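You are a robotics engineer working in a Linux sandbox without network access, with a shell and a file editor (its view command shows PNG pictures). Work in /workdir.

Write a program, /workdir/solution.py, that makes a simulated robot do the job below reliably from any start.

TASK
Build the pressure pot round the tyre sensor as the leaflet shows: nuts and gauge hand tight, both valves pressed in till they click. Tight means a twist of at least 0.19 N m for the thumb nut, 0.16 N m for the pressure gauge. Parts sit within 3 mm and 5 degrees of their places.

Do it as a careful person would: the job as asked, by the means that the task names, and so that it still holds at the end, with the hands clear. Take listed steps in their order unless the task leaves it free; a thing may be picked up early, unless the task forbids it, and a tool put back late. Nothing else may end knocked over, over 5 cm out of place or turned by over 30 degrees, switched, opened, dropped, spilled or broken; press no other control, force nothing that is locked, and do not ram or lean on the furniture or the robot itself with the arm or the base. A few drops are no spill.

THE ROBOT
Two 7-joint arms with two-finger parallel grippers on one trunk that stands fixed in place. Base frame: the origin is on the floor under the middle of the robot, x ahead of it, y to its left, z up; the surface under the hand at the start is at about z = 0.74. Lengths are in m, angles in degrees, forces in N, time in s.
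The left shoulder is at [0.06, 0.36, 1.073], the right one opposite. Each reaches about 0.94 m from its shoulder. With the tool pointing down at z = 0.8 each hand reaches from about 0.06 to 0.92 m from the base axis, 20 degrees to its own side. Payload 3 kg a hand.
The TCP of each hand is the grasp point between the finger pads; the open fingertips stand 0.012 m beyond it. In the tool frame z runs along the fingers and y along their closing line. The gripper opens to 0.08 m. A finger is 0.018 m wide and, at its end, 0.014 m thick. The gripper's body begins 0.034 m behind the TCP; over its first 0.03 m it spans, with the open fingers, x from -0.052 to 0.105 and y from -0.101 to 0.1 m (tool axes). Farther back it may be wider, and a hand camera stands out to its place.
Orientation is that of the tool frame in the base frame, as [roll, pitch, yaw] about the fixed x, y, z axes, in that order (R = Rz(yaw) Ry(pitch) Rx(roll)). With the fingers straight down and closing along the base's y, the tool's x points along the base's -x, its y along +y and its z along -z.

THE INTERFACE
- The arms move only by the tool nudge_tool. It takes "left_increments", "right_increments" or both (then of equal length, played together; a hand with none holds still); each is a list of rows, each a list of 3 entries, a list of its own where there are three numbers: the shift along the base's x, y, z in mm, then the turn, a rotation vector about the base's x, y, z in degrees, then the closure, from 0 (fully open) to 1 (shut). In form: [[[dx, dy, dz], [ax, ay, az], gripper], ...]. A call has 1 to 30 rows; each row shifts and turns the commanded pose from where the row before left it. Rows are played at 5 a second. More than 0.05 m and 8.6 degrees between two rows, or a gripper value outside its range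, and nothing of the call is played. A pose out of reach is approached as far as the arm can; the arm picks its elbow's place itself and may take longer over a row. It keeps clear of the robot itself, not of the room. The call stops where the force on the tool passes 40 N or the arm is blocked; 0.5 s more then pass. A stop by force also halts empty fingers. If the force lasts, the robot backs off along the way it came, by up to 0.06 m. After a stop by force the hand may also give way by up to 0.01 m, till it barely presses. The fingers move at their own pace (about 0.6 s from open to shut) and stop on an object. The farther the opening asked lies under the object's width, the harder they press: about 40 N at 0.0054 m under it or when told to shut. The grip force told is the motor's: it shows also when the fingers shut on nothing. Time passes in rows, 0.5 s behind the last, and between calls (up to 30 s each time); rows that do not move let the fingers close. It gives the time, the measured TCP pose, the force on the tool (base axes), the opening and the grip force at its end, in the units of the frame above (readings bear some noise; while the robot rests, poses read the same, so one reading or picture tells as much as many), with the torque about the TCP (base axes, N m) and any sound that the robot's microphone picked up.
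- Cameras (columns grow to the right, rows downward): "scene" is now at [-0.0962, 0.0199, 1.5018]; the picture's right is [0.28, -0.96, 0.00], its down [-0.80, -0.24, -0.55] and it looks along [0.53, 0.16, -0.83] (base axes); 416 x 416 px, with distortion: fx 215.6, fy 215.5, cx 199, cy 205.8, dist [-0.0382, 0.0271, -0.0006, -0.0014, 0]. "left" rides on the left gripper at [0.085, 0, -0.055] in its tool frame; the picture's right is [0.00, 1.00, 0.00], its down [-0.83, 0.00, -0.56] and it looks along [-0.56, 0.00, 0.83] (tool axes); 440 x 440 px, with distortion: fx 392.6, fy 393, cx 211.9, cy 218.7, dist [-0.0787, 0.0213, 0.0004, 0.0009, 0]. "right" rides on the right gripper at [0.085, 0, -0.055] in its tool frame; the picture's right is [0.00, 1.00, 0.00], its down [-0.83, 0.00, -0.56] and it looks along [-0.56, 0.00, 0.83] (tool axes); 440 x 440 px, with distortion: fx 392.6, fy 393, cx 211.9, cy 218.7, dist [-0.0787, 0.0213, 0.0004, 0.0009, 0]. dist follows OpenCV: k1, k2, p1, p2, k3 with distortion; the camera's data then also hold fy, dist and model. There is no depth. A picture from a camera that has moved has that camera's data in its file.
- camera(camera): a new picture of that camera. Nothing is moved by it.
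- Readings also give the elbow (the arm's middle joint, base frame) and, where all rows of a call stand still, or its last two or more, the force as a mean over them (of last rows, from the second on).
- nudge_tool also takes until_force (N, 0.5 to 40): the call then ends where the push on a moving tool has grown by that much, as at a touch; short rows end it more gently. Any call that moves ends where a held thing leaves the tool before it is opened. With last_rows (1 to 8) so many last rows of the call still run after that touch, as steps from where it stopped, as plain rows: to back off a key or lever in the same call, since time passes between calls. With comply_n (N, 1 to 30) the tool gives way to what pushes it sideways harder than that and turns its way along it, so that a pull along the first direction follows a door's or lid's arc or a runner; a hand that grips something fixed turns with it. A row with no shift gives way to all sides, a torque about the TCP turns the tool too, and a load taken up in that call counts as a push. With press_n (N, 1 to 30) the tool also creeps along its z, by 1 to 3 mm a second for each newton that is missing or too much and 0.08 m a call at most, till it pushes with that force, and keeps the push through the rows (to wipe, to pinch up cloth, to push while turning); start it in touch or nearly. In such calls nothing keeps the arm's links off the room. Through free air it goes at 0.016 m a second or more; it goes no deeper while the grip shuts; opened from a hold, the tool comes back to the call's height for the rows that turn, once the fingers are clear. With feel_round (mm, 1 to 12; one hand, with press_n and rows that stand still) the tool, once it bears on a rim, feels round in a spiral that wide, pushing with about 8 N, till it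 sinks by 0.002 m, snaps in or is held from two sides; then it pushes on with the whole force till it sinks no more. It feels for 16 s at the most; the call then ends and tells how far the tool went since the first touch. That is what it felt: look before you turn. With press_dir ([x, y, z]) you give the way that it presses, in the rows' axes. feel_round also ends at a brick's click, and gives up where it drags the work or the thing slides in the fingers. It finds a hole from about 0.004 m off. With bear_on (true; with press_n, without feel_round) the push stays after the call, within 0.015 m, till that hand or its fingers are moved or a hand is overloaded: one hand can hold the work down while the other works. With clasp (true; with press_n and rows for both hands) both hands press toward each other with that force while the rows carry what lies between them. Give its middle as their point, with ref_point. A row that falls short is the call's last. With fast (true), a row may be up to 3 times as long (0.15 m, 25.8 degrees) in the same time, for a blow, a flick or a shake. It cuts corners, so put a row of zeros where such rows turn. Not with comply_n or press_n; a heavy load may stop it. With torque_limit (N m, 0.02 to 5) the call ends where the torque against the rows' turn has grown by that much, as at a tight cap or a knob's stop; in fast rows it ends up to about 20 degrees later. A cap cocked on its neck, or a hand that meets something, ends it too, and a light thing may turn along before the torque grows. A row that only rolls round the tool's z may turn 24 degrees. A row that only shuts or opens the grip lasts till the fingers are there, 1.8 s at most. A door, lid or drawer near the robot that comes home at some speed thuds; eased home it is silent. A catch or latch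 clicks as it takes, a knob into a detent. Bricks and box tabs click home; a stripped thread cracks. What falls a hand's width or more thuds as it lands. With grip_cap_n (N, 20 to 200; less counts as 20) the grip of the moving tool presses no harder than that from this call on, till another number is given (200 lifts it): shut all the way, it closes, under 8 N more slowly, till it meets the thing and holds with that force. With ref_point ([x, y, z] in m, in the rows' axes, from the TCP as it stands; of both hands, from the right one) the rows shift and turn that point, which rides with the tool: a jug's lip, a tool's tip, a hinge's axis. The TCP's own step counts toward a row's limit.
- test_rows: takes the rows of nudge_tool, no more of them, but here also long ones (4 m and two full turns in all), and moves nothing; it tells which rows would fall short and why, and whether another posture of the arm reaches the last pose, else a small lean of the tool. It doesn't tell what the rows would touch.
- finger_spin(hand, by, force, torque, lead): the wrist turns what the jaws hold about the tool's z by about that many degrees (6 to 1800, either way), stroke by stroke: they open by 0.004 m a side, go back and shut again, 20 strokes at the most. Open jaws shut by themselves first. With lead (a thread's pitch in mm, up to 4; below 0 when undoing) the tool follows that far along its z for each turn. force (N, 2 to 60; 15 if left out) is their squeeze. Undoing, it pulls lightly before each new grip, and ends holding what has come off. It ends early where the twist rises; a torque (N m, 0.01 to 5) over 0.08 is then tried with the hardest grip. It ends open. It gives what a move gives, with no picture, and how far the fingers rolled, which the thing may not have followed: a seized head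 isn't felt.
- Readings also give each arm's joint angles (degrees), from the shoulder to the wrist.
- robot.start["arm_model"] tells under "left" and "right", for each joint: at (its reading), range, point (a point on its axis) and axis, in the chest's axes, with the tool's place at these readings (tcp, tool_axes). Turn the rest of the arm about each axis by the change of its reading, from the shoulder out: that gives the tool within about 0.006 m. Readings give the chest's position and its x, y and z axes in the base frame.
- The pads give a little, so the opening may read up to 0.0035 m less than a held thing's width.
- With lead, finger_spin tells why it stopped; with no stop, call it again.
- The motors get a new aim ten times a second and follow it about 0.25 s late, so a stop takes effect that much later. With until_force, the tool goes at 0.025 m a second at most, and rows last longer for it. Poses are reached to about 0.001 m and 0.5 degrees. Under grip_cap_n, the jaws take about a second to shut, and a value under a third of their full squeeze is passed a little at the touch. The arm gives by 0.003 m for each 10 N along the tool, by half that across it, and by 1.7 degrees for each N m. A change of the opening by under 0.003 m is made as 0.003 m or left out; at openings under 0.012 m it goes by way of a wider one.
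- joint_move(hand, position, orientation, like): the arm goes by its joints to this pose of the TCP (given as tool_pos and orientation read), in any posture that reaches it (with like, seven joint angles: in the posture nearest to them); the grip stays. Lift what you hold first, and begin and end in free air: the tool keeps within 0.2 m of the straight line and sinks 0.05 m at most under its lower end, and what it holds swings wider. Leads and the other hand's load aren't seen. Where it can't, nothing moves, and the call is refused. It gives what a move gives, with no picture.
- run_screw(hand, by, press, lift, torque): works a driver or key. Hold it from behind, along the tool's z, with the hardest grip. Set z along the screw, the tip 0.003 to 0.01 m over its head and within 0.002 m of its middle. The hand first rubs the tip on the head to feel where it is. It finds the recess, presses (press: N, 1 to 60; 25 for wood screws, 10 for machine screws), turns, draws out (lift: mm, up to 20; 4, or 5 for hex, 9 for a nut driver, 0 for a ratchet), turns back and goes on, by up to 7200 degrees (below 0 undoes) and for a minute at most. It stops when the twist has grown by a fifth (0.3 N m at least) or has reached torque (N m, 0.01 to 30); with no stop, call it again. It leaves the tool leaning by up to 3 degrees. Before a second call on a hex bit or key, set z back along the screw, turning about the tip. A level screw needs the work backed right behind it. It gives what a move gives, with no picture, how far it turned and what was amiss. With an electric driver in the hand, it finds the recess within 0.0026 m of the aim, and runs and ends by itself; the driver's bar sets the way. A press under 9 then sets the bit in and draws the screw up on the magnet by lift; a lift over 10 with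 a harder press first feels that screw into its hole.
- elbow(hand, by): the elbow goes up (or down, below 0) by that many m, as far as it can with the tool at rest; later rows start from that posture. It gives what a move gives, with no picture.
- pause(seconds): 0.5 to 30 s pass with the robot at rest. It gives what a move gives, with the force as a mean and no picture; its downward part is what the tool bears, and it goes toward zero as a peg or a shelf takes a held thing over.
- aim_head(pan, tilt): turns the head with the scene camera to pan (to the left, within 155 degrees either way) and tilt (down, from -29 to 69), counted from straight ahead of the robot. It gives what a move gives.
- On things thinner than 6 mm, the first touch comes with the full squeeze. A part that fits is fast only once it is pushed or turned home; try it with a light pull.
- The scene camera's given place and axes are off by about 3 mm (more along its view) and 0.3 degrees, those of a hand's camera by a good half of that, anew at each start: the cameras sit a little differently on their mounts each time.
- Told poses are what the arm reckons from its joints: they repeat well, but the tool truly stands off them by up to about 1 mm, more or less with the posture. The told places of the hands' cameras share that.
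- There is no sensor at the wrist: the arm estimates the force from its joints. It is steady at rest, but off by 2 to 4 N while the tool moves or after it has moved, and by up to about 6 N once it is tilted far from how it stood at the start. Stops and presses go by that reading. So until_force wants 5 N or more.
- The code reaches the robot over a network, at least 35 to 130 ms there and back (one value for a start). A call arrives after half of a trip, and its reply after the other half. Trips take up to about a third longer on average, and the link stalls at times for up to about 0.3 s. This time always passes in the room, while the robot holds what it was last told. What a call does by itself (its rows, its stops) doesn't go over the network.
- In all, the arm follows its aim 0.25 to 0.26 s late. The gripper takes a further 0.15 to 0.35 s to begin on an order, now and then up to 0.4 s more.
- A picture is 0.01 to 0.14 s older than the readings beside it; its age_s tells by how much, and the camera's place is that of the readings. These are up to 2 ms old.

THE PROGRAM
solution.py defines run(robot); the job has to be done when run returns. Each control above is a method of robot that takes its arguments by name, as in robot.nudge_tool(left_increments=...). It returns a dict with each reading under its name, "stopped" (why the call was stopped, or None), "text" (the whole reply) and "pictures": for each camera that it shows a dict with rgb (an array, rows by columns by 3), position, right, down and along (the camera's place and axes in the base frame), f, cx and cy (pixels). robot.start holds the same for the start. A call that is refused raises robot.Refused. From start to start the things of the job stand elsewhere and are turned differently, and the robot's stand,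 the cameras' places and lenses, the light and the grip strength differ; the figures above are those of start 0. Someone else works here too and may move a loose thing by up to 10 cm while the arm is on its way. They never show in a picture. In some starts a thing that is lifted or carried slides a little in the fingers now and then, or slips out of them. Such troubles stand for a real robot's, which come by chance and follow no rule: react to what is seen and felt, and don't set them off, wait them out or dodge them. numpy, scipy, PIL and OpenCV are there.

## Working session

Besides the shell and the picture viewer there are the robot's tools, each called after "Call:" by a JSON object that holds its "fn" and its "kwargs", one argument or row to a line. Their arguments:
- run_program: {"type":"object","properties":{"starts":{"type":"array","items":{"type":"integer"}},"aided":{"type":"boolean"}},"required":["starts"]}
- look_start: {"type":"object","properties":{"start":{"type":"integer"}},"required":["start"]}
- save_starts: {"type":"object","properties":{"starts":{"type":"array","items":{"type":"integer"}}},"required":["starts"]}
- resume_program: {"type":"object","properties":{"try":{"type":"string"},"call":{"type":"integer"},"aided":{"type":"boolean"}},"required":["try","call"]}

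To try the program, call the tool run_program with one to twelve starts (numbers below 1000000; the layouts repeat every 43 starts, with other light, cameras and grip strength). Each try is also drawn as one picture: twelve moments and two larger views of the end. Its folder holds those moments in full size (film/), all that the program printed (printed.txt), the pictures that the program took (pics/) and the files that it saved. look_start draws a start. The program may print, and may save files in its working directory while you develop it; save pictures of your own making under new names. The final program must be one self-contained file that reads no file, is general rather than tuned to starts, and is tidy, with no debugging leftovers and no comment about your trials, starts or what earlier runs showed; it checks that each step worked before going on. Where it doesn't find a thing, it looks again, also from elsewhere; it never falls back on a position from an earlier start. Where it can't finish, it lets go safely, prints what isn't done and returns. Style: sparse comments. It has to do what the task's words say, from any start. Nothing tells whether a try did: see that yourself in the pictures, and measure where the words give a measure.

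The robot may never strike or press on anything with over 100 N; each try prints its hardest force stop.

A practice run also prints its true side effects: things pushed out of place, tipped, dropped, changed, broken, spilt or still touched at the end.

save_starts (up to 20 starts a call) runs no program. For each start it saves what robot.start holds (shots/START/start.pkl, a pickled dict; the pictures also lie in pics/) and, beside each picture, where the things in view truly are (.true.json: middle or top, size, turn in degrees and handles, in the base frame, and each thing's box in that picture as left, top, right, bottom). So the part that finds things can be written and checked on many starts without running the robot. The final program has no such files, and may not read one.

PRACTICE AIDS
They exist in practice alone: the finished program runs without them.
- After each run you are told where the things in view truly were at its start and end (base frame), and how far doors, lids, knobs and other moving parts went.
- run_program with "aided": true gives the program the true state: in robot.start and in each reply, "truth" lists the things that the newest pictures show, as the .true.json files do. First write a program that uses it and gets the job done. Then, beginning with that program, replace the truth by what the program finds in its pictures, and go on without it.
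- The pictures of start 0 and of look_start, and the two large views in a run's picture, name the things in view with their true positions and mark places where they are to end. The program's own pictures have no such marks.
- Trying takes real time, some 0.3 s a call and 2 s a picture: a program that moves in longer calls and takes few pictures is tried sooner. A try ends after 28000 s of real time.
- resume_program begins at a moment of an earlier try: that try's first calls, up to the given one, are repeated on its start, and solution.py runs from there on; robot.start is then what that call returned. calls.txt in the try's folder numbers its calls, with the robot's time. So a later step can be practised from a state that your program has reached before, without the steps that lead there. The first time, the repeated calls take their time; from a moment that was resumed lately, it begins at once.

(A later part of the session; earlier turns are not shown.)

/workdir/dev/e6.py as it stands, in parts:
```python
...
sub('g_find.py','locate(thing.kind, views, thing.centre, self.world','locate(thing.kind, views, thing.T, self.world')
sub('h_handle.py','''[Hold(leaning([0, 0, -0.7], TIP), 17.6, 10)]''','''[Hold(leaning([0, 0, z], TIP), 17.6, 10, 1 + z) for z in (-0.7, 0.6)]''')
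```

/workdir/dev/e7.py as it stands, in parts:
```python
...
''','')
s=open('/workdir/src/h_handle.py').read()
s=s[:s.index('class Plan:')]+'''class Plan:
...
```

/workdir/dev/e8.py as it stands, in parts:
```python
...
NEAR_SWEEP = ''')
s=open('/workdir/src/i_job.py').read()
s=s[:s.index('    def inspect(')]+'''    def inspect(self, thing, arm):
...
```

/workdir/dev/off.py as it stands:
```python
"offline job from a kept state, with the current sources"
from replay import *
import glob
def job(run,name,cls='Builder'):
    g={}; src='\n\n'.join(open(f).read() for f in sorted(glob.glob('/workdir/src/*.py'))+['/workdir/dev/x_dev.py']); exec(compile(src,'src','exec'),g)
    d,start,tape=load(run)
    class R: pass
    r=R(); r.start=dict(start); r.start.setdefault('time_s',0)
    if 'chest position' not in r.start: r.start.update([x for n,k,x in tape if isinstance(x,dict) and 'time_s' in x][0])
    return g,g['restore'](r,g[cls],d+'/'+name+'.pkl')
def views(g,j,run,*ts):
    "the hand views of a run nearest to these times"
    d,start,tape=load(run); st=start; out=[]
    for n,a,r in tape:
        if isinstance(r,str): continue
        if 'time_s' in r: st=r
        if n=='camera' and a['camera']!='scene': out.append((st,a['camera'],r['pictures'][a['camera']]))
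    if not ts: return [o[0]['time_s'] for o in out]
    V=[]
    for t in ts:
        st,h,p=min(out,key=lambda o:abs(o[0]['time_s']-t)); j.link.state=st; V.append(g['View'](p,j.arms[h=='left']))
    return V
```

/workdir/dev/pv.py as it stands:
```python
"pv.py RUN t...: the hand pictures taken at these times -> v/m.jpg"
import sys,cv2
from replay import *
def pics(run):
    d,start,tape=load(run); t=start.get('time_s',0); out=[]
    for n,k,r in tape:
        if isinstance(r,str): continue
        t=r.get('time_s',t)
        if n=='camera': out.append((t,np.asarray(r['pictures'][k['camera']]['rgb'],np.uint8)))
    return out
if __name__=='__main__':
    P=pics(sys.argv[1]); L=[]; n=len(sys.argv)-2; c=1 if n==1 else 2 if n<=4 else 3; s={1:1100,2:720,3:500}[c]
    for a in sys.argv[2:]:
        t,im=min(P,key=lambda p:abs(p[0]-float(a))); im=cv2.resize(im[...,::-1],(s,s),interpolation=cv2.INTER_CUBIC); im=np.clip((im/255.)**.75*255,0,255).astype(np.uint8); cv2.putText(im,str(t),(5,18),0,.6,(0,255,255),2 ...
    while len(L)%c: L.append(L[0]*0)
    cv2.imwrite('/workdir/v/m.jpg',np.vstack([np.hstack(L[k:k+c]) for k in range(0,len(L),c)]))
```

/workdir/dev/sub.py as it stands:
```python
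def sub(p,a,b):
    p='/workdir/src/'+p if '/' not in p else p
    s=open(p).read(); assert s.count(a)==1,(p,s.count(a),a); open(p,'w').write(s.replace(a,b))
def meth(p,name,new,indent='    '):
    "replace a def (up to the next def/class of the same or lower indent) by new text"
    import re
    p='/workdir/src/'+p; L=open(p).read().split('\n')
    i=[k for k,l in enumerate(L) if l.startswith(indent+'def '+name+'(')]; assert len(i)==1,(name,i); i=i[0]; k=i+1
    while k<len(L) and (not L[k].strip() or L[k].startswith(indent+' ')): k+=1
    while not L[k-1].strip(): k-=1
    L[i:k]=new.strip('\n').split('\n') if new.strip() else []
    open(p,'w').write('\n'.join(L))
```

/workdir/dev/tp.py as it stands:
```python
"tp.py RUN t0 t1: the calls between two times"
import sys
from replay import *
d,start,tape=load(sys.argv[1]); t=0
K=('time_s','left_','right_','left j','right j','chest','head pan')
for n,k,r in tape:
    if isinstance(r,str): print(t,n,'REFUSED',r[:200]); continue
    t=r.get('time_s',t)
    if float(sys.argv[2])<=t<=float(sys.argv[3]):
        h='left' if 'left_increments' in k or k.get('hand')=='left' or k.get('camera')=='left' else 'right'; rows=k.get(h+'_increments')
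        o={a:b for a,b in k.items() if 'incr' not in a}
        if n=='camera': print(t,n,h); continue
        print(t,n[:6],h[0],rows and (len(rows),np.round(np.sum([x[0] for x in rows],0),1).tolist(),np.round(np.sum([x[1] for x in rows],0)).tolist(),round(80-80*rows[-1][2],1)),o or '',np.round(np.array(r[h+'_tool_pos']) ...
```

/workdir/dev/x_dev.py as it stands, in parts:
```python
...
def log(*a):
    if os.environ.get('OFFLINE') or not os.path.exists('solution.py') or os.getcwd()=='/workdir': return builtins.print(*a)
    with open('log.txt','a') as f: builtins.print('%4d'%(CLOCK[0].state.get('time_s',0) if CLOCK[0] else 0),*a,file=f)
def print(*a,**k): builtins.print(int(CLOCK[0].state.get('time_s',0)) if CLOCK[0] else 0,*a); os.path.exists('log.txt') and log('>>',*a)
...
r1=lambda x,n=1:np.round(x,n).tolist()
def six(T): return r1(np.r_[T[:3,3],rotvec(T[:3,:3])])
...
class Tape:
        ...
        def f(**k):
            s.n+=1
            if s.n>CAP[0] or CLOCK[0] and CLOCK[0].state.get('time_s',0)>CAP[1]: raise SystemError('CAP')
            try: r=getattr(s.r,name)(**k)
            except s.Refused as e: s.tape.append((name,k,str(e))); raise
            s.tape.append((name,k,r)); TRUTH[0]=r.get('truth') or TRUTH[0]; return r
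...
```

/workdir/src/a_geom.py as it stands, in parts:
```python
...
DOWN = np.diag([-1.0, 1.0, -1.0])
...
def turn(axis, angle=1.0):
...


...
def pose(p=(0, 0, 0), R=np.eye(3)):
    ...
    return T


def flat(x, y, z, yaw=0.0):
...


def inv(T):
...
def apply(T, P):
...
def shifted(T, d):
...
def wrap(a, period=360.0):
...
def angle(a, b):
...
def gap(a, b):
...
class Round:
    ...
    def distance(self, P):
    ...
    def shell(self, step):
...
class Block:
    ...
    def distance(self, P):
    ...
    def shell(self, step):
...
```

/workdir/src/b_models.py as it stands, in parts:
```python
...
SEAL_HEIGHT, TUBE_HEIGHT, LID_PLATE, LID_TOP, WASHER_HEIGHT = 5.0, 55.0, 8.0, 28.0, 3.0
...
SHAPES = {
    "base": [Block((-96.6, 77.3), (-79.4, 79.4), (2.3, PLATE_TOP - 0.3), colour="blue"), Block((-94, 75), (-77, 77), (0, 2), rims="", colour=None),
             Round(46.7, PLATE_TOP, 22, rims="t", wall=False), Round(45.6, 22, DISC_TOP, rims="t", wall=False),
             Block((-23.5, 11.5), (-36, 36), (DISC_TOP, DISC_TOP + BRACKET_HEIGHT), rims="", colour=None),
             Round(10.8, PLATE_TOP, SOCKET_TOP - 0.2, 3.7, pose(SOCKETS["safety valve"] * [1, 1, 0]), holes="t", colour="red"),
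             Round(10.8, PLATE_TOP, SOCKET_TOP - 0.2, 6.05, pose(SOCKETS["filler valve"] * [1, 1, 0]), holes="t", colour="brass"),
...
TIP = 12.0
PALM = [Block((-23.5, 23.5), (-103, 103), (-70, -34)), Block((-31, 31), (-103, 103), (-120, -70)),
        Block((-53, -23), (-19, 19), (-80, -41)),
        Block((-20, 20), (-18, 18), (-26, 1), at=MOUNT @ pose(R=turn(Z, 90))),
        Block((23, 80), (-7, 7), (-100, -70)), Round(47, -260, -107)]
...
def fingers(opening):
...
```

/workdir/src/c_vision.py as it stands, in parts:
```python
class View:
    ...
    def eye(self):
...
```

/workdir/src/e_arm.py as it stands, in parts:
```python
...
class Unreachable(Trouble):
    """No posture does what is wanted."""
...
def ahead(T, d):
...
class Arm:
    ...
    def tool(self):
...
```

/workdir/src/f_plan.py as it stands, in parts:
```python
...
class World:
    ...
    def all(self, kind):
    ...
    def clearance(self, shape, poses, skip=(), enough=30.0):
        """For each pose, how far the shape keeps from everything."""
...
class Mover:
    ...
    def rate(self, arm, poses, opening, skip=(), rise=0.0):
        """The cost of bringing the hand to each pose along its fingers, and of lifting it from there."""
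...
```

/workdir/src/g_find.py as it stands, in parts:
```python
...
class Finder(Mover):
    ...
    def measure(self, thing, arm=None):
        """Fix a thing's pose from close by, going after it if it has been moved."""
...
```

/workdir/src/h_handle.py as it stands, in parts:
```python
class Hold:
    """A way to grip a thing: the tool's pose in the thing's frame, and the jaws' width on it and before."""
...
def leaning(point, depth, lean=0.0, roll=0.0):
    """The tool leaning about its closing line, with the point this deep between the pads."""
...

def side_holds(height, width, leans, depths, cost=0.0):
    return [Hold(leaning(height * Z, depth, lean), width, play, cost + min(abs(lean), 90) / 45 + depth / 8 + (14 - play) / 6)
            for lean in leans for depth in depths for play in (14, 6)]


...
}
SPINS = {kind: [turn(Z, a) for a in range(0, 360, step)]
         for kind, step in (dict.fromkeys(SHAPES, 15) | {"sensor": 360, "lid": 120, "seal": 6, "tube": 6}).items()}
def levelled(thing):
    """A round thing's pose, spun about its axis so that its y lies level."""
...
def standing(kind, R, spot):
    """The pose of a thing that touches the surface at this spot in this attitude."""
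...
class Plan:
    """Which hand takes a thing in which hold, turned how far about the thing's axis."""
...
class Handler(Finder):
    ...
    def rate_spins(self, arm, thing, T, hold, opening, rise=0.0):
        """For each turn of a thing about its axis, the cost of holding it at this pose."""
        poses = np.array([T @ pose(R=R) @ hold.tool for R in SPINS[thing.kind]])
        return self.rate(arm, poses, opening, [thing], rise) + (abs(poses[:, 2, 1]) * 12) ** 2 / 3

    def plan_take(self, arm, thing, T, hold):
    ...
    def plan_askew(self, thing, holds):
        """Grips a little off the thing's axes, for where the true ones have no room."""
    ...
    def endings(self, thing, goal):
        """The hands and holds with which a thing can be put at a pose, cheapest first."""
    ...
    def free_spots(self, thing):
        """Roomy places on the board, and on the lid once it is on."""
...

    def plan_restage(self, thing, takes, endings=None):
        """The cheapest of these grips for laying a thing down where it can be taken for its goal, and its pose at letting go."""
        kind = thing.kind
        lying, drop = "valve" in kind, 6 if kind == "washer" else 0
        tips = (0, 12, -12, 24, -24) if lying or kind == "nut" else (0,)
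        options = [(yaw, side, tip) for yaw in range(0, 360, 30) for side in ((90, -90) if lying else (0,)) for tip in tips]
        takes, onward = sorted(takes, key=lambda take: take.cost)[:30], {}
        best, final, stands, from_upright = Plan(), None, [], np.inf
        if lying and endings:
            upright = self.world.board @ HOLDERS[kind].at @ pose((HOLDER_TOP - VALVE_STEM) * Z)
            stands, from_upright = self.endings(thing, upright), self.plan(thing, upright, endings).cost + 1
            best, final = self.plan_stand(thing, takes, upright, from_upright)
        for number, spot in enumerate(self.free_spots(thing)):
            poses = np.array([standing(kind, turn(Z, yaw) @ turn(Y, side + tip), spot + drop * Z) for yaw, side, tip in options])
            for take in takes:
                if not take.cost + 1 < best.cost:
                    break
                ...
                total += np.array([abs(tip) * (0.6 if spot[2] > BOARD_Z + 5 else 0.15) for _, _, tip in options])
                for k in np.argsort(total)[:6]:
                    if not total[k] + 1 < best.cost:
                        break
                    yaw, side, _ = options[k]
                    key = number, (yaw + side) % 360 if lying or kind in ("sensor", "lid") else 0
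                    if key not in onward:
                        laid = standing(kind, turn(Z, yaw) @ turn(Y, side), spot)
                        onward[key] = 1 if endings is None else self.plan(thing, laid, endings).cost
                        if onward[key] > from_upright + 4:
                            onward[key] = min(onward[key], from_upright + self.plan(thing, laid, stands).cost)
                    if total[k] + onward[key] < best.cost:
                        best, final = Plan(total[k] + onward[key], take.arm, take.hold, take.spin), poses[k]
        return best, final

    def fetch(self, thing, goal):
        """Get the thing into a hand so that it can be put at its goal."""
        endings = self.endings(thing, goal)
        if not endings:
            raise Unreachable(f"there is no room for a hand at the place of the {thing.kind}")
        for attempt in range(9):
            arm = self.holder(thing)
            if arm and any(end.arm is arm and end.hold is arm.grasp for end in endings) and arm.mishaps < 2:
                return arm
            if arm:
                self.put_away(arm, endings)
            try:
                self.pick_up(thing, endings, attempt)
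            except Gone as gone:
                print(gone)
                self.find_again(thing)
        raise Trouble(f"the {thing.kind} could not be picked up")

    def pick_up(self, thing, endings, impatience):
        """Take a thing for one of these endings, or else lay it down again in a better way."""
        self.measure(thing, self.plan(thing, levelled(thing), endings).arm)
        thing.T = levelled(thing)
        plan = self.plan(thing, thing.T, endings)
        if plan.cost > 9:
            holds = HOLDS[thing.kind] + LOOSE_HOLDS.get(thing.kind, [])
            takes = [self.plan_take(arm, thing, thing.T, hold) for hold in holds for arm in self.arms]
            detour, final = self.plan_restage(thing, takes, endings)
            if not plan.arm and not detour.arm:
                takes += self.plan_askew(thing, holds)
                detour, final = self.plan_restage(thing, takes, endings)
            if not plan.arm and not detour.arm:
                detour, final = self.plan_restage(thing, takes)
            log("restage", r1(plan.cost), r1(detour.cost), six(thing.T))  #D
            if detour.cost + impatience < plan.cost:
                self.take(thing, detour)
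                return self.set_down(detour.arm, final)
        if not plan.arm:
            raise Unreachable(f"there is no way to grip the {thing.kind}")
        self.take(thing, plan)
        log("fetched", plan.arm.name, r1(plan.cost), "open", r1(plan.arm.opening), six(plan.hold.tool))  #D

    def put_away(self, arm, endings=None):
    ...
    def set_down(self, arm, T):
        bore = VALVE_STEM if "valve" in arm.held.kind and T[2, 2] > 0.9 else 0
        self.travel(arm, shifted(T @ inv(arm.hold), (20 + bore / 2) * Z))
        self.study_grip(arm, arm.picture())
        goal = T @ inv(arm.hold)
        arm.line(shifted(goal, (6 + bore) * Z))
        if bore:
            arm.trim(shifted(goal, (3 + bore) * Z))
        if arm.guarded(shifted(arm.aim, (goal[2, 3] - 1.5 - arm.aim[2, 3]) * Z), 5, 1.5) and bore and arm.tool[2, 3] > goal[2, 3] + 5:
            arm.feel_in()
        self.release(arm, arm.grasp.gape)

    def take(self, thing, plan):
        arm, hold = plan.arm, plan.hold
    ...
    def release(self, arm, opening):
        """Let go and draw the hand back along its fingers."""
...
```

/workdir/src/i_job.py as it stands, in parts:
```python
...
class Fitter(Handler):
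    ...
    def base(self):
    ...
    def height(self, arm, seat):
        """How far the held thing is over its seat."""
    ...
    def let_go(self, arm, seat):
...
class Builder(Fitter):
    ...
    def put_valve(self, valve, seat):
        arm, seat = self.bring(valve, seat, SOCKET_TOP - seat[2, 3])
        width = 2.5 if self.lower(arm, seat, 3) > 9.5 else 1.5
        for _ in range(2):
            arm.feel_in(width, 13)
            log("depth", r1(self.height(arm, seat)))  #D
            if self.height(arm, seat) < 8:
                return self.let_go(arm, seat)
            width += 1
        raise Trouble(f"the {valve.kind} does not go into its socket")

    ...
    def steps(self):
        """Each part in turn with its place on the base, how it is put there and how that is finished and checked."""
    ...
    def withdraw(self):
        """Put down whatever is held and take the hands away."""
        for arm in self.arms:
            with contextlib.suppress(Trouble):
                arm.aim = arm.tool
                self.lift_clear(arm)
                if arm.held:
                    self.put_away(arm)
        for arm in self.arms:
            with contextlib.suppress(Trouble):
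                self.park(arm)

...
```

```bash
cd /workdir/dev; ls ../runs/041_start27/*.jpg | head -12; python3 pv.py 041_start27 242 262 264 283; cp /workdir/v/m.jpg /workdir/v/m1.jpg;  python3 tp.py 041_start7 176 195 | cut -c1-260
```

```text
../runs/041_start27/00_152.jpg
../runs/041_start27/00_154.jpg
../runs/041_start27/00_lean.jpg
../runs/041_start27/01_262.jpg
../runs/041_start27/01_264.jpg
../runs/041_start27/01_442.jpg
../runs/041_start27/01_444.jpg
../runs/041_start27/01_lean.jpg
../runs/041_start27/02_624.jpg
../runs/041_start27/02_672.jpg
../runs/041_start27/02_675.jpg
../runs/041_start27/02_in.jpg
178.9 nudge_ l (2, [-0.2, 1.1, -24.3], [-7.0, -3.0, -13.0], 80.0)  [576.8, -111.0, 810.3] F [0.4, -1.1, 1.0] Tz 0.05 w 79.9 0.1 
178.9 camera left
180.5 nudge_ l (1, [0.0, 0.0, 0.0], [0.0, 0.0, 0.0], 31.6)  [576.8, -111.0, 810.5] F [0.3, -1.0, 0.8] Tz 0.04 w 32.0 0.0 
181.3 nudge_ l (1, [0.5, -1.3, -7.9], [-0.0, -0.0, -0.0], 31.6)  [577.4, -112.7, 802.9] F [0.8, -0.4, 0.0] Tz 0.05 w 32.0 0.0 
183.7 nudge_ l (9, [2.1, -7.1, -32.2], [0.0, -0.0, 0.0], 31.6) {'until_force': 9} [578.9, -119.6, 770.0] F [-0.1, -1.1, 1.2] Tz 0.07 w 32.0 0.0 
185.1 nudge_ l (4, [0.3, -0.9, -3.9], [0.0, 0.0, -0.0], 31.6) {'until_force': 9} [579.1, -120.6, 765.9] F [-1.2, 0.0, 0.0] Tz 0.04 w 32.0 0.0 
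185.9 nudge_ l (1, [0.2, -0.7, 0.6], [-0.0, -0.0, -0.0], 31.6)  [579.2, -120.5, 767.1] F [-1.3, -0.4, -0.1] Tz 0.0 w 32.0 0.0 
186.8 nudge_ l (1, [0.2, -0.7, -0.2], [0.0, -0.0, -0.0], 31.6)  [579.4, -121.5, 767.0] F [-1.4, -0.9, 0.1] Tz 0.06 w 32.0 0.1 
187.9 nudge_ l (1, [0.0, 0.0, 0.0], [0.0, -0.0, -0.0], 0.0) {'grip_cap_n': 200} [579.4, -121.5, 767.1] F [-1.3, -1.0, 0.2] Tz 0.06 w 0.0 34.9 
189.2 nudge_ l (1, [0.0, 0.0, 0.0], [0.0, -0.0, -0.0], 31.6)  [579.4, -121.5, 767.1] F [-1.3, -1.0, 0.2] Tz 0.06 w 32.0 0.1 
190.2 nudge_ l (2, [-0.9, 3.0, 13.6], [-0.0, -0.0, 0.0], 31.6)  [578.9, -118.5, 780.3] F [-0.3, -0.9, -0.5] Tz -0.15 w 32.0 0.2 
191.2 nudge_ l (2, [-1.9, 6.7, 30.2], [-0.0, -0.0, 0.0], 31.6)  [576.8, -111.7, 810.1] F [0.0, -1.2, -0.1] Tz 0.01 w 32.0 0.1 
192.6 nudge_ l (1, [0.0, 0.0, 0.0], [0.0, 0.0, 0.0], 80.0) {'grip_cap_n': 200} [577.1, -111.8, 810.3] F [-0.2, -1.0, 0.1] Tz 0.06 w 79.9 0.0 
```

View /workdir/v/m1.jpg

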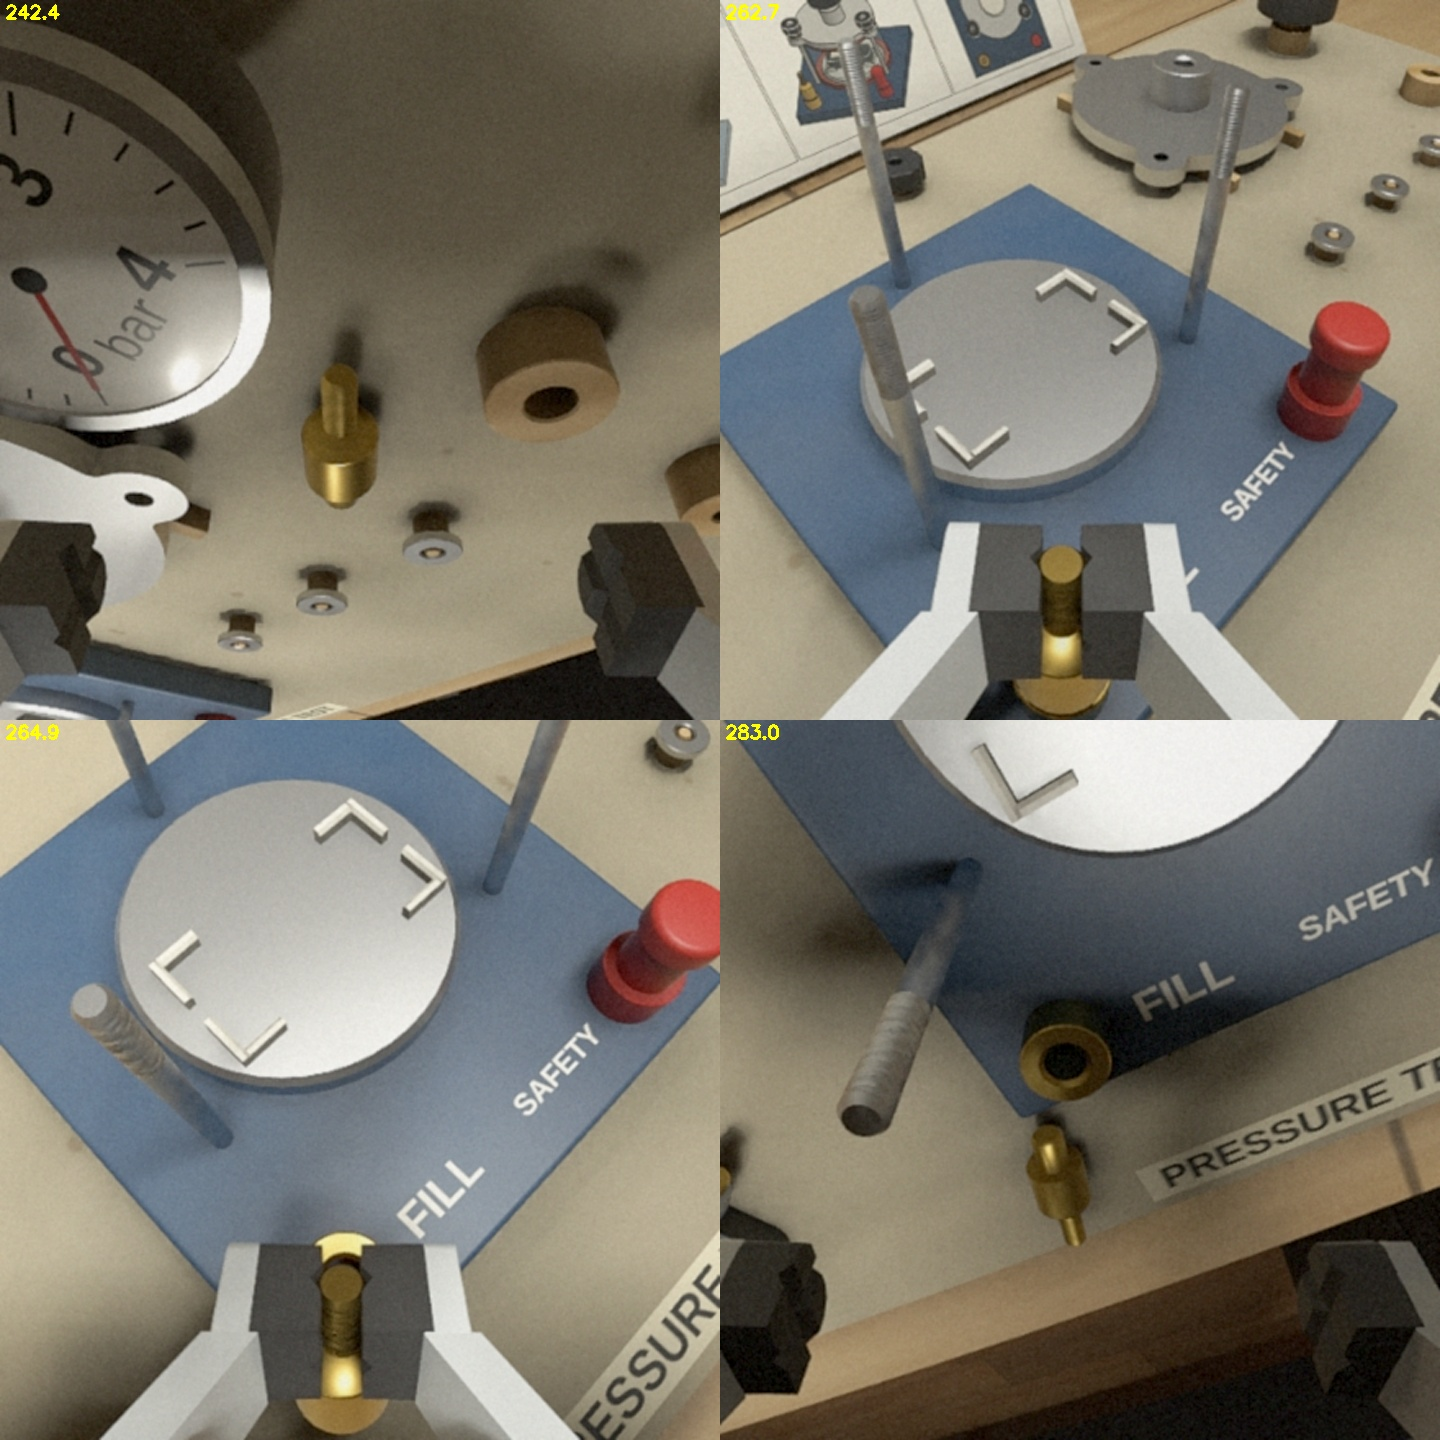

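```bash
cd /workdir/dev; cp -r ../src /tmp/src_1000; cat > /tmp/ed1.py <<'E'
from sub import *
p='/workdir/src/h_handle.py'; s=open(p).read()
a=s.index('def side_holds'); b=s.index('SPINS = {kind')
new='''def side_holds(height, width, leans, depths, cost=0.0, plays=(14, 6), frame=np.eye(4), squeeze=200):
    """Holds that close along the frame's y at this height on its z."""
    return [Hold(frame @ leaning(height * Z, depth, lean), width, play, cost + min(abs(lean), 90) / 45 + depth / 8 + (14 - play) / 6, squeeze)
            for lean in leans for depth in depths for play in plays]


def end_holds(length, depths, squeeze=200):
    across = np.array([Y, Z, X]).T
    return [Hold(ahead(pose(length / 2 * Z, across @ turn(Z, roll)), -depth), length, 10, depth / 3, squeeze) for roll in (0, 180) for depth in depths]


def wall_holds(radius, height, width):
    return [Hold(leaning([0, radius, height], TIP, roll=roll), width, 12) for roll in (0, 180)]


def skim_hold(lean, play):
    """The fingertips, or their lower corners, on a washer that lies flat."""
    point = [-5.5 * np.sign(lean), 0, 0.6 + 9 * abs(np.sin(np.radians(lean)))]
    return Hold(leaning(point, TIP, lean), 17.6, play, 3 + abs(lean) / 6 + (10 - play) / 3, 20, skims=True)


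def both_ways(*leans):
    return sorted({wrap(sense * lean) for lean in leans for sense in (1, -1)})


def clears(kind, hold):
    """Whether the hand in this hold keeps off the rest of the thing."""
    return distance(shell(SHAPES[kind], 3), [(PALM + fingers(hold.width + 1), hold.tool)]).min() > 0


VALVE_LEANS = (0, 20, -20, 50, 57, 63, 69, 76, 90, -50)
ODD_LEANS = (-65, -90, *both_ways(110, 135, 155, 180))
ALL_LEANS = both_ways(*range(20, 181, 20), 90)
HOLDS = {
    "safety valve": side_holds(30, 19.7, VALVE_LEANS, (4, 7.5)) + side_holds(35, 19.7, (57, 63, 69, 76), (7.5,), 0.3),
    "filler valve": side_holds(23.5, 17.6, VALVE_LEANS, (4, 7.5)) + side_holds(27, 17.6, (57, 63, 69), (8.5,), 0.5)
    + side_holds(40.5, 7.2, (63, 69, 76), (7.5,), 9),
    "sensor": [Hold(leaning([x, 0, 7], TIP, lean, roll), 66.2, 13, abs(lean) / 20 + abs(x) / 5)
               for x in (0, 4, 6, 7.5) for lean in (0, 12, -12) for roll in (0, 180)],
    "seal": wall_holds(52.35, 1.5, 8.1),
    "tube": wall_holds(51.45, TUBE_HEIGHT - 13, 6.1),
    "lid": [Hold(leaning([0, 0, LID_PLATE + 4], TIP, roll=roll), 32, 16) for roll in range(0, 120, 15)],
    "washer": [Hold(leaning([0, 0, -4.5], TIP), 17.6, 10, squeeze=20), *[skim_hold(lean, play) for lean in (0, 15, -15, -25, 30, 42) for play in (10, 4)]],
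    "nut": [Hold(leaning([0, 0, 5], TIP), 25.2, play, (14 - play) / 6) for play in (14, 6)],
    "gauge": [Hold(leaning([0, 0, 23], TIP), 50.4, 16)],
}
# Holds that only serve to put a thing down again in a better way.
LOOSE_HOLDS = {
    "safety valve": side_holds(28, 19.7, ODD_LEANS, (4, 7.5)) + side_holds(17, 15.7, (-90, 90), (7.5,))
    + side_holds(0, 6.8, (-90, 90), (8.5,)) + end_holds(37.7, (8, 10.5)),
    "filler valve": side_holds(21, 17.6, ODD_LEANS, (4, 7.5)) + side_holds(13, 17.6, (-90, 90), (7.5,))
    + side_holds(41, 7.2, (-90, 90), (7.5,)) + end_holds(47.7, (8, 10.5)),
    "sensor": [hold for frame, width, cost in [(flat(0, 0, 7, a), 66.2, 0) for a in (0, 180)] + [(flat(0, y, 7, a), 29.2, 1) for y in (-22, 22) for a in (90, 270)]
               + [(pose((0, y, 6.6), turn(Z, a) @ turn(X, 90)), 13.2, 1) for y in (-23, 23) for a in (0, 180)]
               for hold in side_holds(0, width, [0, *ALL_LEANS], (9,), cost, (10,), frame)],
    "lid": [hold for roll in range(0, 120, 30) for hold in side_holds(LID_TOP - 9, 32, both_ways(20, 40, 60), (7,), 1, (12,), flat(0, 0, 0, roll))],
    "washer": side_holds(1.5, 17.6, both_ways(50, 70, 90, 110, 130), (8,), 1, (10, 4), squeeze=20),
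    "nut": side_holds(10, 25.2, both_ways(12, 24, 36, 48, 62, 75, 90, 110, 130, 155, 180), (3, 6.5)) + end_holds(14.5, (9, 13)),
    "gauge": side_holds(29, 50.4, [0, *ALL_LEANS], (2, 7.5), 0, (12,)),
}
LOOSE_HOLDS = {kind: [hold for hold in holds if clears(kind, hold)] for kind, holds in LOOSE_HOLDS.items()}
'''
open(p,'w').write(s[:a]+new+s[b:])
sub('h_handle.py','''        poses = np.array([T @ pose(R=R) @ hold.tool for R in SPINS[thing.kind]])''','''        poses = np.array([T @ pose(R=R) @ hold.tool for R in SPINS[thing.kind]])''')
sub('h_handle.py','def plan_restage(self, thing, takes, endings=None):','def plan_restage(self, thing, takes, endings):')
sub('h_handle.py','if lying and endings:','if lying:')
sub('h_handle.py','onward[key] = 1 if endings is None else self.plan(thing, laid, endings).cost','onward[key] = self.plan(thing, laid, endings).cost')
sub('h_handle.py','''    def fetch(self, thing, goal):''','''    def plan_shift(self, thing, takes):
        """The cheapest of these grips for just taking a thing out into the open, as near to upright as may be, and its pose there."""
        tools = [turn(Z, yaw) @ turn(Y, lean) @ DOWN for yaw in range(0, 360, 45) for lean in range(-40, 61, 10)]
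        best, final, wanted = Plan(), None, 90 * ("valve" in thing.kind)
        for take, spot in itertools.product(sorted(takes, key=lambda take: take.cost)[:16], self.free_spots(thing)[:2]):
            if take.cost < best.cost:
                poses = np.array([standing(thing.kind, R @ take.hold.tool[:3, :3].T, spot + 6 * Z * (thing.kind == "washer")) for R in tools])
                total = take.cost + self.rate(take.arm, poses @ take.hold.tool, take.hold.width + 6, [thing], 25)
                total += [abs(angle(T[:3, 2], Z) - wanted) / 4 for T in poses]
                if total.min() < best.cost:
                    best, final = Plan(total.min(), take.arm, take.hold, take.spin), poses[total.argmin()]
        return best, final

    def choose(self, thing, endings, impatience):
        """How to take a thing: for one of these endings, or else to lay it down again at the pose given with the plan."""
        plan = self.plan(thing, thing.T, endings)
        if plan.cost < 9:
            return plan, None
        holds = HOLDS[thing.kind] + LOOSE_HOLDS.get(thing.kind, [])
        takes = [self.plan_take(arm, thing, thing.T, hold) for hold in holds for arm in self.arms]
        detour, final = self.plan_restage(thing, takes, endings)
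        if not plan.arm and not any(np.isfinite(take.cost) for take in takes):
            takes = self.plan_askew(thing, holds)
            detour, final = self.plan_restage(thing, takes, endings)
        if not plan.arm and not detour.arm:
            detour, final = self.plan_shift(thing, takes)
        log("restage", r1(plan.cost), r1(detour.cost), six(thing.T))  #D
        if not plan.arm and not detour.arm:
            raise Unreachable(f"there is no way to grip the {thing.kind}")
        return (detour, final) if detour.cost + impatience < plan.cost else (plan, None)

    def fetch(self, thing, goal):''')
meth('h_handle.py','pick_up','''    def pick_up(self, thing, endings, impatience):
        self.measure(thing, self.plan(thing, levelled(thing), endings).arm)
        thing.T = levelled(thing)
        plan, final = self.choose(thing, endings, impatience)
        self.take(thing, plan)
        log("fetched", plan.arm.name, r1(plan.cost), "open", r1(plan.arm.opening), six(plan.hold.tool))  #D
        if final is not None:
            self.set_down(plan.arm, final)
''')
meth('h_handle.py','put_away','''    def put_away(self, arm, endings=()):
        thing, takes = arm.held, [Plan(0, arm, arm.grasp)]
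        final = self.plan_restage(thing, takes, endings)[1] if endings else None
        final = self.plan_shift(thing, takes)[1] if final is None else final
        if final is None:
            raise Unreachable(f"there is no place to put the {thing.kind} down")
        self.set_down(arm, final)
''')
sub('h_handle.py','''        self.release(arm, arm.grasp.gape)

    def take''','''        arm.held.upset |= T[2, 2] < 0.98
        self.release(arm, arm.grasp.gape)

    def take''')
sub('i_job.py','''            if self.height(arm, seat) < 8:
                return self.let_go(arm, seat)
''','''            if self.height(arm, seat) < -3:
                break
            if self.height(arm, seat) < 8:
                return self.let_go(arm, seat)
''')
E
python3 /tmp/ed1.py && PYTHONPATH=.:$PYTHONPATH python3 /tmp/ed1.py 2>/dev/null; cat > /tmp/g2.py <<'E'
from off import *
import time,sys
CASES=[('041_start26','k07_gaveup','washer',7),('041_start26','k08_gaveup','washer',8),('041_start26','k09_gaveup','washer',9),('041_start14','k12_gaveup','nut',12),('041_start14','k13_gaveup','gauge',16),('041_start27','k13_gaveup','gauge',16),('041_start7','k02_gaveup','sensor',2)]
for R,k,kind,step in CASES:
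    g,j=job(R,k); six=g['six']; np=g['np']
    if R==CASES[0][0] and k==CASES[0][1]: print({k:len(v) for k,v in g['LOOSE_HOLDS'].items()})
    t=min([t for t in j.world.all(kind) if t.seat is None],key=lambda t:g['gap'](t.centre,j.base.centre))
    if R=='041_start7': t.T=g['shifted'](t.T,[17.2,-5.8,-4])
    goal=j.base.T@g['pose'](j.steps()[step][1]); goal=g['shifted'](goal,(6 if kind=='washer' else .5)*g['Z'])
    E=j.endings(t,goal)
    for hop in range(4):
        t0=time.time(); t.T=g['levelled'](t)
        try: p,f=j.choose(t,E,hop)
        except g['Trouble'] as e: print(R,k,'FAIL',e,time.time()-t0); break
        print(R,k,hop,'tilt %d'%g['angle'](t.T[:3,2],g['Z']),p.arm.name,round(p.cost,1),p.hold.width,six(p.hold.tool),'->',None if f is None else (six(f),round(g['angle'](f[:3,2],g['Z']))),'%.1fs'%(time.time()-t0))
        if f is None: break
        tilt=g['angle'](f[:3,2],g['Z'])
        if tilt<30: t.T=g['resting'](kind,g['swing'](f[:3,2],g['Z'])@f[:3,:3],g['apply'](f,g['MIDDLES'][kind]),j.world)
        else: t.T=f
E
OFFLINE=1 PYTHONPATH=.:$PYTHONPATH python3 /tmp/g2.py 2>&1 | grep -v "REPLAY\|^restage"
```

```text
{'safety valve': 48, 'filler valve': 48, 'nut': 88, 'gauge': 16, 'sensor': 4}
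Traceback (most recent call last):
  File "/tmp/g2.py", line 13, in <module>
    try: p,f=j.choose(t,E,hop)
             ^^^^^^^^
AttributeError: 'Builder' object has no attribute 'choose'. Did you mean: 'loose'?Traceback (most recent call last):
  File "/tmp/ed1.py", line 1, in <module>
    from sub import *
ModuleNotFoundError: No module named 'sub'
```

```bash
cd /workdir/dev; export PYTHONPATH=.:$PYTHONPATH; python3 /tmp/ed1.py && OFFLINE=1 python3 /tmp/g2.py 2>&1 | grep -v "REPLAY\|^restage"
```

```text
{'safety valve': 48, 'filler valve': 48, 'sensor': 136, 'lid': 23, 'washer': 20, 'nut': 88, 'gauge': 40}
041_start26 k07_gaveup 0 tilt 0 right 10.5 17.6 [2.4, 0.0, 14.5, 0.0, 165.0, 0.0] -> None 8.3s
041_start26 k08_gaveup 0 tilt 1 left 15.4 17.6 [2.5, 0.0, 15.5, -0.0, -138.0, -0.0] -> None 4.2s
041_start26 k09_gaveup FAIL there is no way to grip the washer 0.695702075958252
041_start14 k12_gaveup 0 tilt 90 right 25.5 14.5 [-9.0, 0.0, 7.2, 69.3, 69.3, 69.3] -> ([494.0, -91.3, 763.6, -99.8, 51.9, 107.3], 90) 6.5s
041_start14 k12_gaveup 1 tilt 90 right 10.0 25.2 [-6.3, 0.0, 11.7, 0.0, 105.0, 0.0] -> ([633.9, 56.4, 840.2, 0.0, 0.0, 120.0], 0) 5.3s
041_start14 k12_gaveup 2 tilt 0 left 1.4 25.2 [0.0, 0.0, 17.0, 0.0, 180.0, 0.0] -> None 0.0s
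041_start14 k13_gaveup 0 tilt 170 right 28.2 50.4 [4.8, 0.0, 23.3, 0.0, -40.0, 0.0] -> ([488.9, -106.1, 776.3, -69.3, -69.3, -69.3], 90) 9.9s
041_start14 k13_gaveup 1 tilt 90 left 5.9 50.4 [1.7, 0.0, 30.0, -0.0, -120.0, -0.0] -> ([488.9, -136.2, 751.0, 0.0, 0.0, 180.0], 0) 1.8s
041_start14 k13_gaveup 2 tilt 0 right 1.3 50.4 [0.0, 0.0, 35.0, 0.0, 180.0, 0.0] -> None 0.1s
041_start27 k13_gaveup 0 tilt 92 right 12.7 50.4 [7.5, 0.0, 29.0, -0.0, -90.0, -0.0] -> ([559.8, 180.3, 753.5, 46.6, -0.0, 173.9], 30) 7.3s
041_start27 k13_gaveup 1 tilt 30 left 1.0 50.4 [0.0, 0.0, 35.0, 0.0, 180.0, 0.0] -> None 0.1s
041_start7 k02_gaveup FAIL there is no way to grip the sensor 1.1795015335083008
```

```bash
cd /workdir/dev; export PYTHONPATH=.:$PYTHONPATH; cat > /tmp/g3.py <<'E'
from off import *
for R,k,kind in [('041_start26','k09_gaveup','washer'),('041_start7','k02_gaveup','sensor')]:
    g,j=job(R,k); globals().update({k:v for k,v in g.items() if k not in('job','run')})
    t=min([t for t in j.world.all(kind) if t.seat is None],key=lambda t:gap(t.centre,j.base.centre))
    if R=='041_start7': t.T=shifted(t.T,[17.2,-5.8,-4])
    t.T=levelled(t)
    print(r1(inv(j.base.T)@t.T,2))
    for o in j.world.things:
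        if o is not t and gap(o.centre,t.centre)<150: print(o.kind,six(inv(j.base.T)@o.T), r1(distance(apply(t.T,shell(t.shape,2)),[o.body]).min()))
    out=[]
    for h in HOLDS[kind]+LOOSE_HOLDS[kind]:
        P=np.array([t.T@pose(R=S)@h.tool for S in SPINS[kind]]); P=P[P[:,2,2]<0.05]
        if len(P):
            f=j.world.clearance(fingers(h.gape),P,[t],3); p=j.world.clearance(PALM,P,[t],14)
            for a,b,T in zip(f,p,P): out.append((min(a-.4,b-2.5),a,b,h.width,h.gape,six(h.tool),r1(T[2,1:3],2)))
    out.sort(key=lambda o:-o[0])
    for o in out[:8]: print(r1(o[:5]),o[5:])
E
OFFLINE=1 python3 /tmp/g3.py 2>&1 | grep -v "REPLAY\|^restage"; python3 pv.py 041_start7 325 330 ; cp ../v/m.jpg ../v/m1.jpg; grep -n "washer" ../runs/041_start26/log.txt | tail -12 | cut -c1-150
```

```text
0 [[0.01, -0.9, 0.44, -26.88], [0.02, 0.44, 0.9, -86.8], [-1.0, -0.0, 0.02, 6.83], [0.0, 0.0, 0.0, 1.0]]
0 base [0.0, 0.0, 0.0, 0.0, 0.0, 0.0] 0.8
0 nut [-94.5, -107.4, 4.4, 24.1, -35.8, 0.1] 59.1
0 nut [-146.8, -16.3, 5.5, 31.9, 36.1, 0.3] 111.1
0 safety valve [-78.0, -55.0, 18.3, -0.0, 0.0, -165.0] 48.3
0 filler valve [-78.0, 55.0, 18.3, 0.0, 0.0, 120.0] 135.4
0 sensor [-5.6, -0.7, 26.4, -0.2, 0.0, 0.3] 52.6
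0 seal [-0.5, -0.7, 16.2, -0.6, 0.3, -138.0] 30.2
0 tube [0.4, -1.3, 21.4, -0.3, -0.0, 0.0] 32.7
0 seal [0.5, -0.7, 76.3, -0.1, -0.0, 168.0] 68.3
0 lid [0.1, 0.0, 81.0, 0.1, -0.2, -0.1] 68.2
0 washer [9.8, -106.4, -0.1, 0.3, -0.4, 0.1] 24.3
0 washer [-31.6, -97.1, -1.1, -1.1, -1.2, -0.0] 2.6
0 [-2.5, -2.1, 2.6, 17.6, 21.6] ([6.1, 0.0, -3.6, 0.0, -50.0, 0.0], [0.0, -0.76])
0 [-2.5, -2.1, 2.6, 17.6, 27.6] ([6.1, 0.0, -3.6, 0.0, -50.0, 0.0], [0.0, -0.76])
0 [-5.0, -4.6, 1.8, 17.6, 21.6] ([-7.5, 0.0, -1.2, 0.0, 70.0, 0.0], [0.26, -0.9])
0 [-5.1, -4.7, -2.6, 17.6, 21.6] ([-6.1, 0.0, 6.6, 0.0, 130.0, 0.0], [0.26, -0.75])
0 [-5.1, -4.7, -2.6, 17.6, 21.6] ([-6.1, 0.0, 6.6, 0.0, 130.0, 0.0], [-0.26, -0.75])
0 [-5.4, -4.6, -2.9, 17.6, 21.6] ([7.5, 0.0, -1.2, 0.0, -70.0, 0.0], [-0.26, -0.9])
0 [-5.6, -4.0, -3.1, 17.6, 27.6] ([-8.0, 0.0, 1.5, 0.0, 90.0, 0.0], [-0.5, -0.87])
0 [-5.6, -4.0, -3.1, 17.6, 27.6] ([8.0, 0.0, 1.5, -0.0, -90.0, -0.0], [0.5, -0.87])
0 [[-0.91, -0.37, 0.2, 121.19], [0.36, -0.93, -0.08, 55.05], [0.21, 0.0, 0.98, 0.39], [0.0, 0.0, 0.0, 1.0]]
0 base [0.0, 0.0, 0.0, 0.0, 0.0, 0.0] 10.6
0 tube [122.6, 156.2, 1.6, 0.1, -0.2, -0.8] 10.8
0 [-4.8, -4.4, 0.8, 29.2, 39.2] ([0.0, 22.0, 16.0, 127.3, -127.3, -0.0], [-0.21, -0.98])
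0 [-4.8, -4.4, 14.0, 29.2, 39.2] ([0.0, 22.0, 16.0, 127.3, 127.3, 0.0], [0.21, -0.98])
0 [-5.0, -4.6, -0.4, 29.2, 39.2] ([0.0, -22.0, 16.0, 127.3, -127.3, -0.0], [-0.21, -0.98])
0 [-5.0, -4.6, -0.4, 29.2, 39.2] ([0.0, -22.0, 16.0, 127.3, 127.3, 0.0], [0.21, -0.98])
0 [-5.4, -5.0, -1.9, 66.2, 79.2] ([6.5, 0.0, 18.7, -0.0, -168.0, -0.0], [0.0, -1.0])
0 [-5.4, -5.0, -1.9, 66.2, 79.2] ([6.5, -0.0, 18.7, -179.0, 0.0, 18.8], [-0.0, -1.0])
0 [-5.6, -5.2, 13.4, 29.2, 39.2] ([0.0, -18.9, 15.5, 116.4, -116.4, 20.5], [-0.21, -0.92])
0 [-5.6, -5.2, 8.3, 29.2, 39.2] ([0.0, -18.9, 15.5, 116.4, 116.4, -20.5], [0.21, -0.92])
318:1452 >> washer: there is no way to grip the washer
321:1470 measure washer 0.03 0.66 [481.1, 41.5, 749.6, -0.3, 0.0, 0.0]
324:1470 >> washer: there is no way to grip the washer
327:1487 measure washer 0.6 0.51 [486.0, 54.4, 759.0, -68.7, 47.3, 11.8]
330:1487 >> washer: there is no way to grip the washer
333:1504 measure washer 0.4 0.56 [485.6, 53.3, 759.9, -84.5, 28.0, -10.7]
336:1504 >> washer: there is no way to grip the washer
340:1521 measure washer 0.36 0.61 [486.6, 52.9, 758.4, -49.2, 78.8, 50.1]
343:1521 >> washer: there is no way to grip the washer
346:1537 measure washer 0.64 0.57 [487.0, 52.9, 757.8, -49.0, 79.1, 49.7]
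349:1537 >> washer: there is no way to grip the washer
351:1537 >> GAVE UP washer TRUE d=[-0.3, -0.8, -1.1] tilt 90/89 yaw 154.0 z 0.759
```

```bash
cd /workdir/dev; export PYTHONPATH=.:$PYTHONPATH; sed -i "s/^    if R=='041_start7'.*/    if k=='k09_gaveup': j.world.things=[o for o in j.world.things if o is t or o.kind!='washer']/" /tmp/g3.py /tmp/g2.py; OFFLINE=1 python3 /tmp/g3.py 2>&1 | grep -v "REPLAY\|^restage" | tail -24;  OFFLINE=1 python3 /tmp/g2.py 2>&1 | grep "k09\|k02"
```

```text
0 sensor [-5.6, -0.7, 26.4, -0.2, 0.0, 0.3] 52.6
0 seal [-0.5, -0.7, 16.2, -0.6, 0.3, -138.0] 30.2
0 tube [0.4, -1.3, 21.4, -0.3, -0.0, 0.0] 32.7
0 seal [0.5, -0.7, 76.3, -0.1, -0.0, 168.0] 68.3
0 lid [0.1, 0.0, 81.0, 0.1, -0.2, -0.1] 68.2
0 [-2.5, -2.1, 2.6, 17.6, 21.6] ([6.1, 0.0, -3.6, 0.0, -50.0, 0.0], [0.0, -0.76])
0 [-2.5, -2.1, 2.6, 17.6, 27.6] ([6.1, 0.0, -3.6, 0.0, -50.0, 0.0], [0.0, -0.76])
0 [-5.0, -4.6, 1.8, 17.6, 21.6] ([-7.5, 0.0, -1.2, 0.0, 70.0, 0.0], [0.26, -0.9])
0 [-5.1, -4.7, -2.6, 17.6, 21.6] ([-6.1, 0.0, 6.6, 0.0, 130.0, 0.0], [0.26, -0.75])
0 [-5.1, -4.7, -2.6, 17.6, 21.6] ([-6.1, 0.0, 6.6, 0.0, 130.0, 0.0], [-0.26, -0.75])
0 [-5.4, -4.6, -2.9, 17.6, 21.6] ([7.5, 0.0, -1.2, 0.0, -70.0, 0.0], [-0.26, -0.9])
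0 [-5.6, -4.0, -3.1, 17.6, 27.6] ([-8.0, 0.0, 1.5, 0.0, 90.0, 0.0], [-0.5, -0.87])
0 [-5.6, -4.0, -3.1, 17.6, 27.6] ([8.0, 0.0, 1.5, -0.0, -90.0, -0.0], [0.5, -0.87])
0 [[-0.91, -0.37, 0.2, 104.06], [0.36, -0.93, -0.08, 61.09], [0.21, 0.0, 0.98, 4.35], [0.0, 0.0, 0.0, 1.0]]
0 base [0.0, 0.0, 0.0, 0.0, 0.0, 0.0] 1.4
0 tube [122.6, 156.2, 1.6, 0.1, -0.2, -0.8] 7.9
0 [-0.8, -0.4, 2.7, 29.2, 39.2] ([0.0, 22.0, 16.0, 127.3, -127.3, -0.0], [-0.21, -0.98])
0 [-0.8, -0.4, 13.6, 29.2, 39.2] ([0.0, 22.0, 16.0, 127.3, 127.3, 0.0], [0.21, -0.98])
0 [-2.9, -0.6, -0.4, 29.2, 39.2] ([0.0, -22.0, 16.0, 127.3, -127.3, -0.0], [-0.21, -0.98])
0 [-2.9, -0.6, -0.4, 29.2, 39.2] ([0.0, -22.0, 16.0, 127.3, 127.3, 0.0], [0.21, -0.98])
0 [-3.7, -3.3, 14.0, 29.2, 39.2] ([0.0, -18.9, 15.5, 116.4, -116.4, 20.5], [-0.21, -0.92])
0 [-3.7, -3.3, 6.3, 29.2, 39.2] ([0.0, -18.9, 15.5, 116.4, 116.4, -20.5], [0.21, -0.92])
0 [-4.9, -3.2, -2.4, 29.2, 39.2] ([-0.0, 18.9, 15.5, -116.4, 116.4, 20.5], [-0.21, -0.92])
0 [-5.1, -4.7, -2.6, 66.2, 79.2] ([6.0, 0.0, 19.0, 0.0, 180.0, 0.0], [0.0, -0.98])
041_start26 k09_gaveup FAIL there is no way to grip the washer 0.6715643405914307
041_start7 k02_gaveup FAIL there is no way to grip the sensor 1.219325065612793
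```

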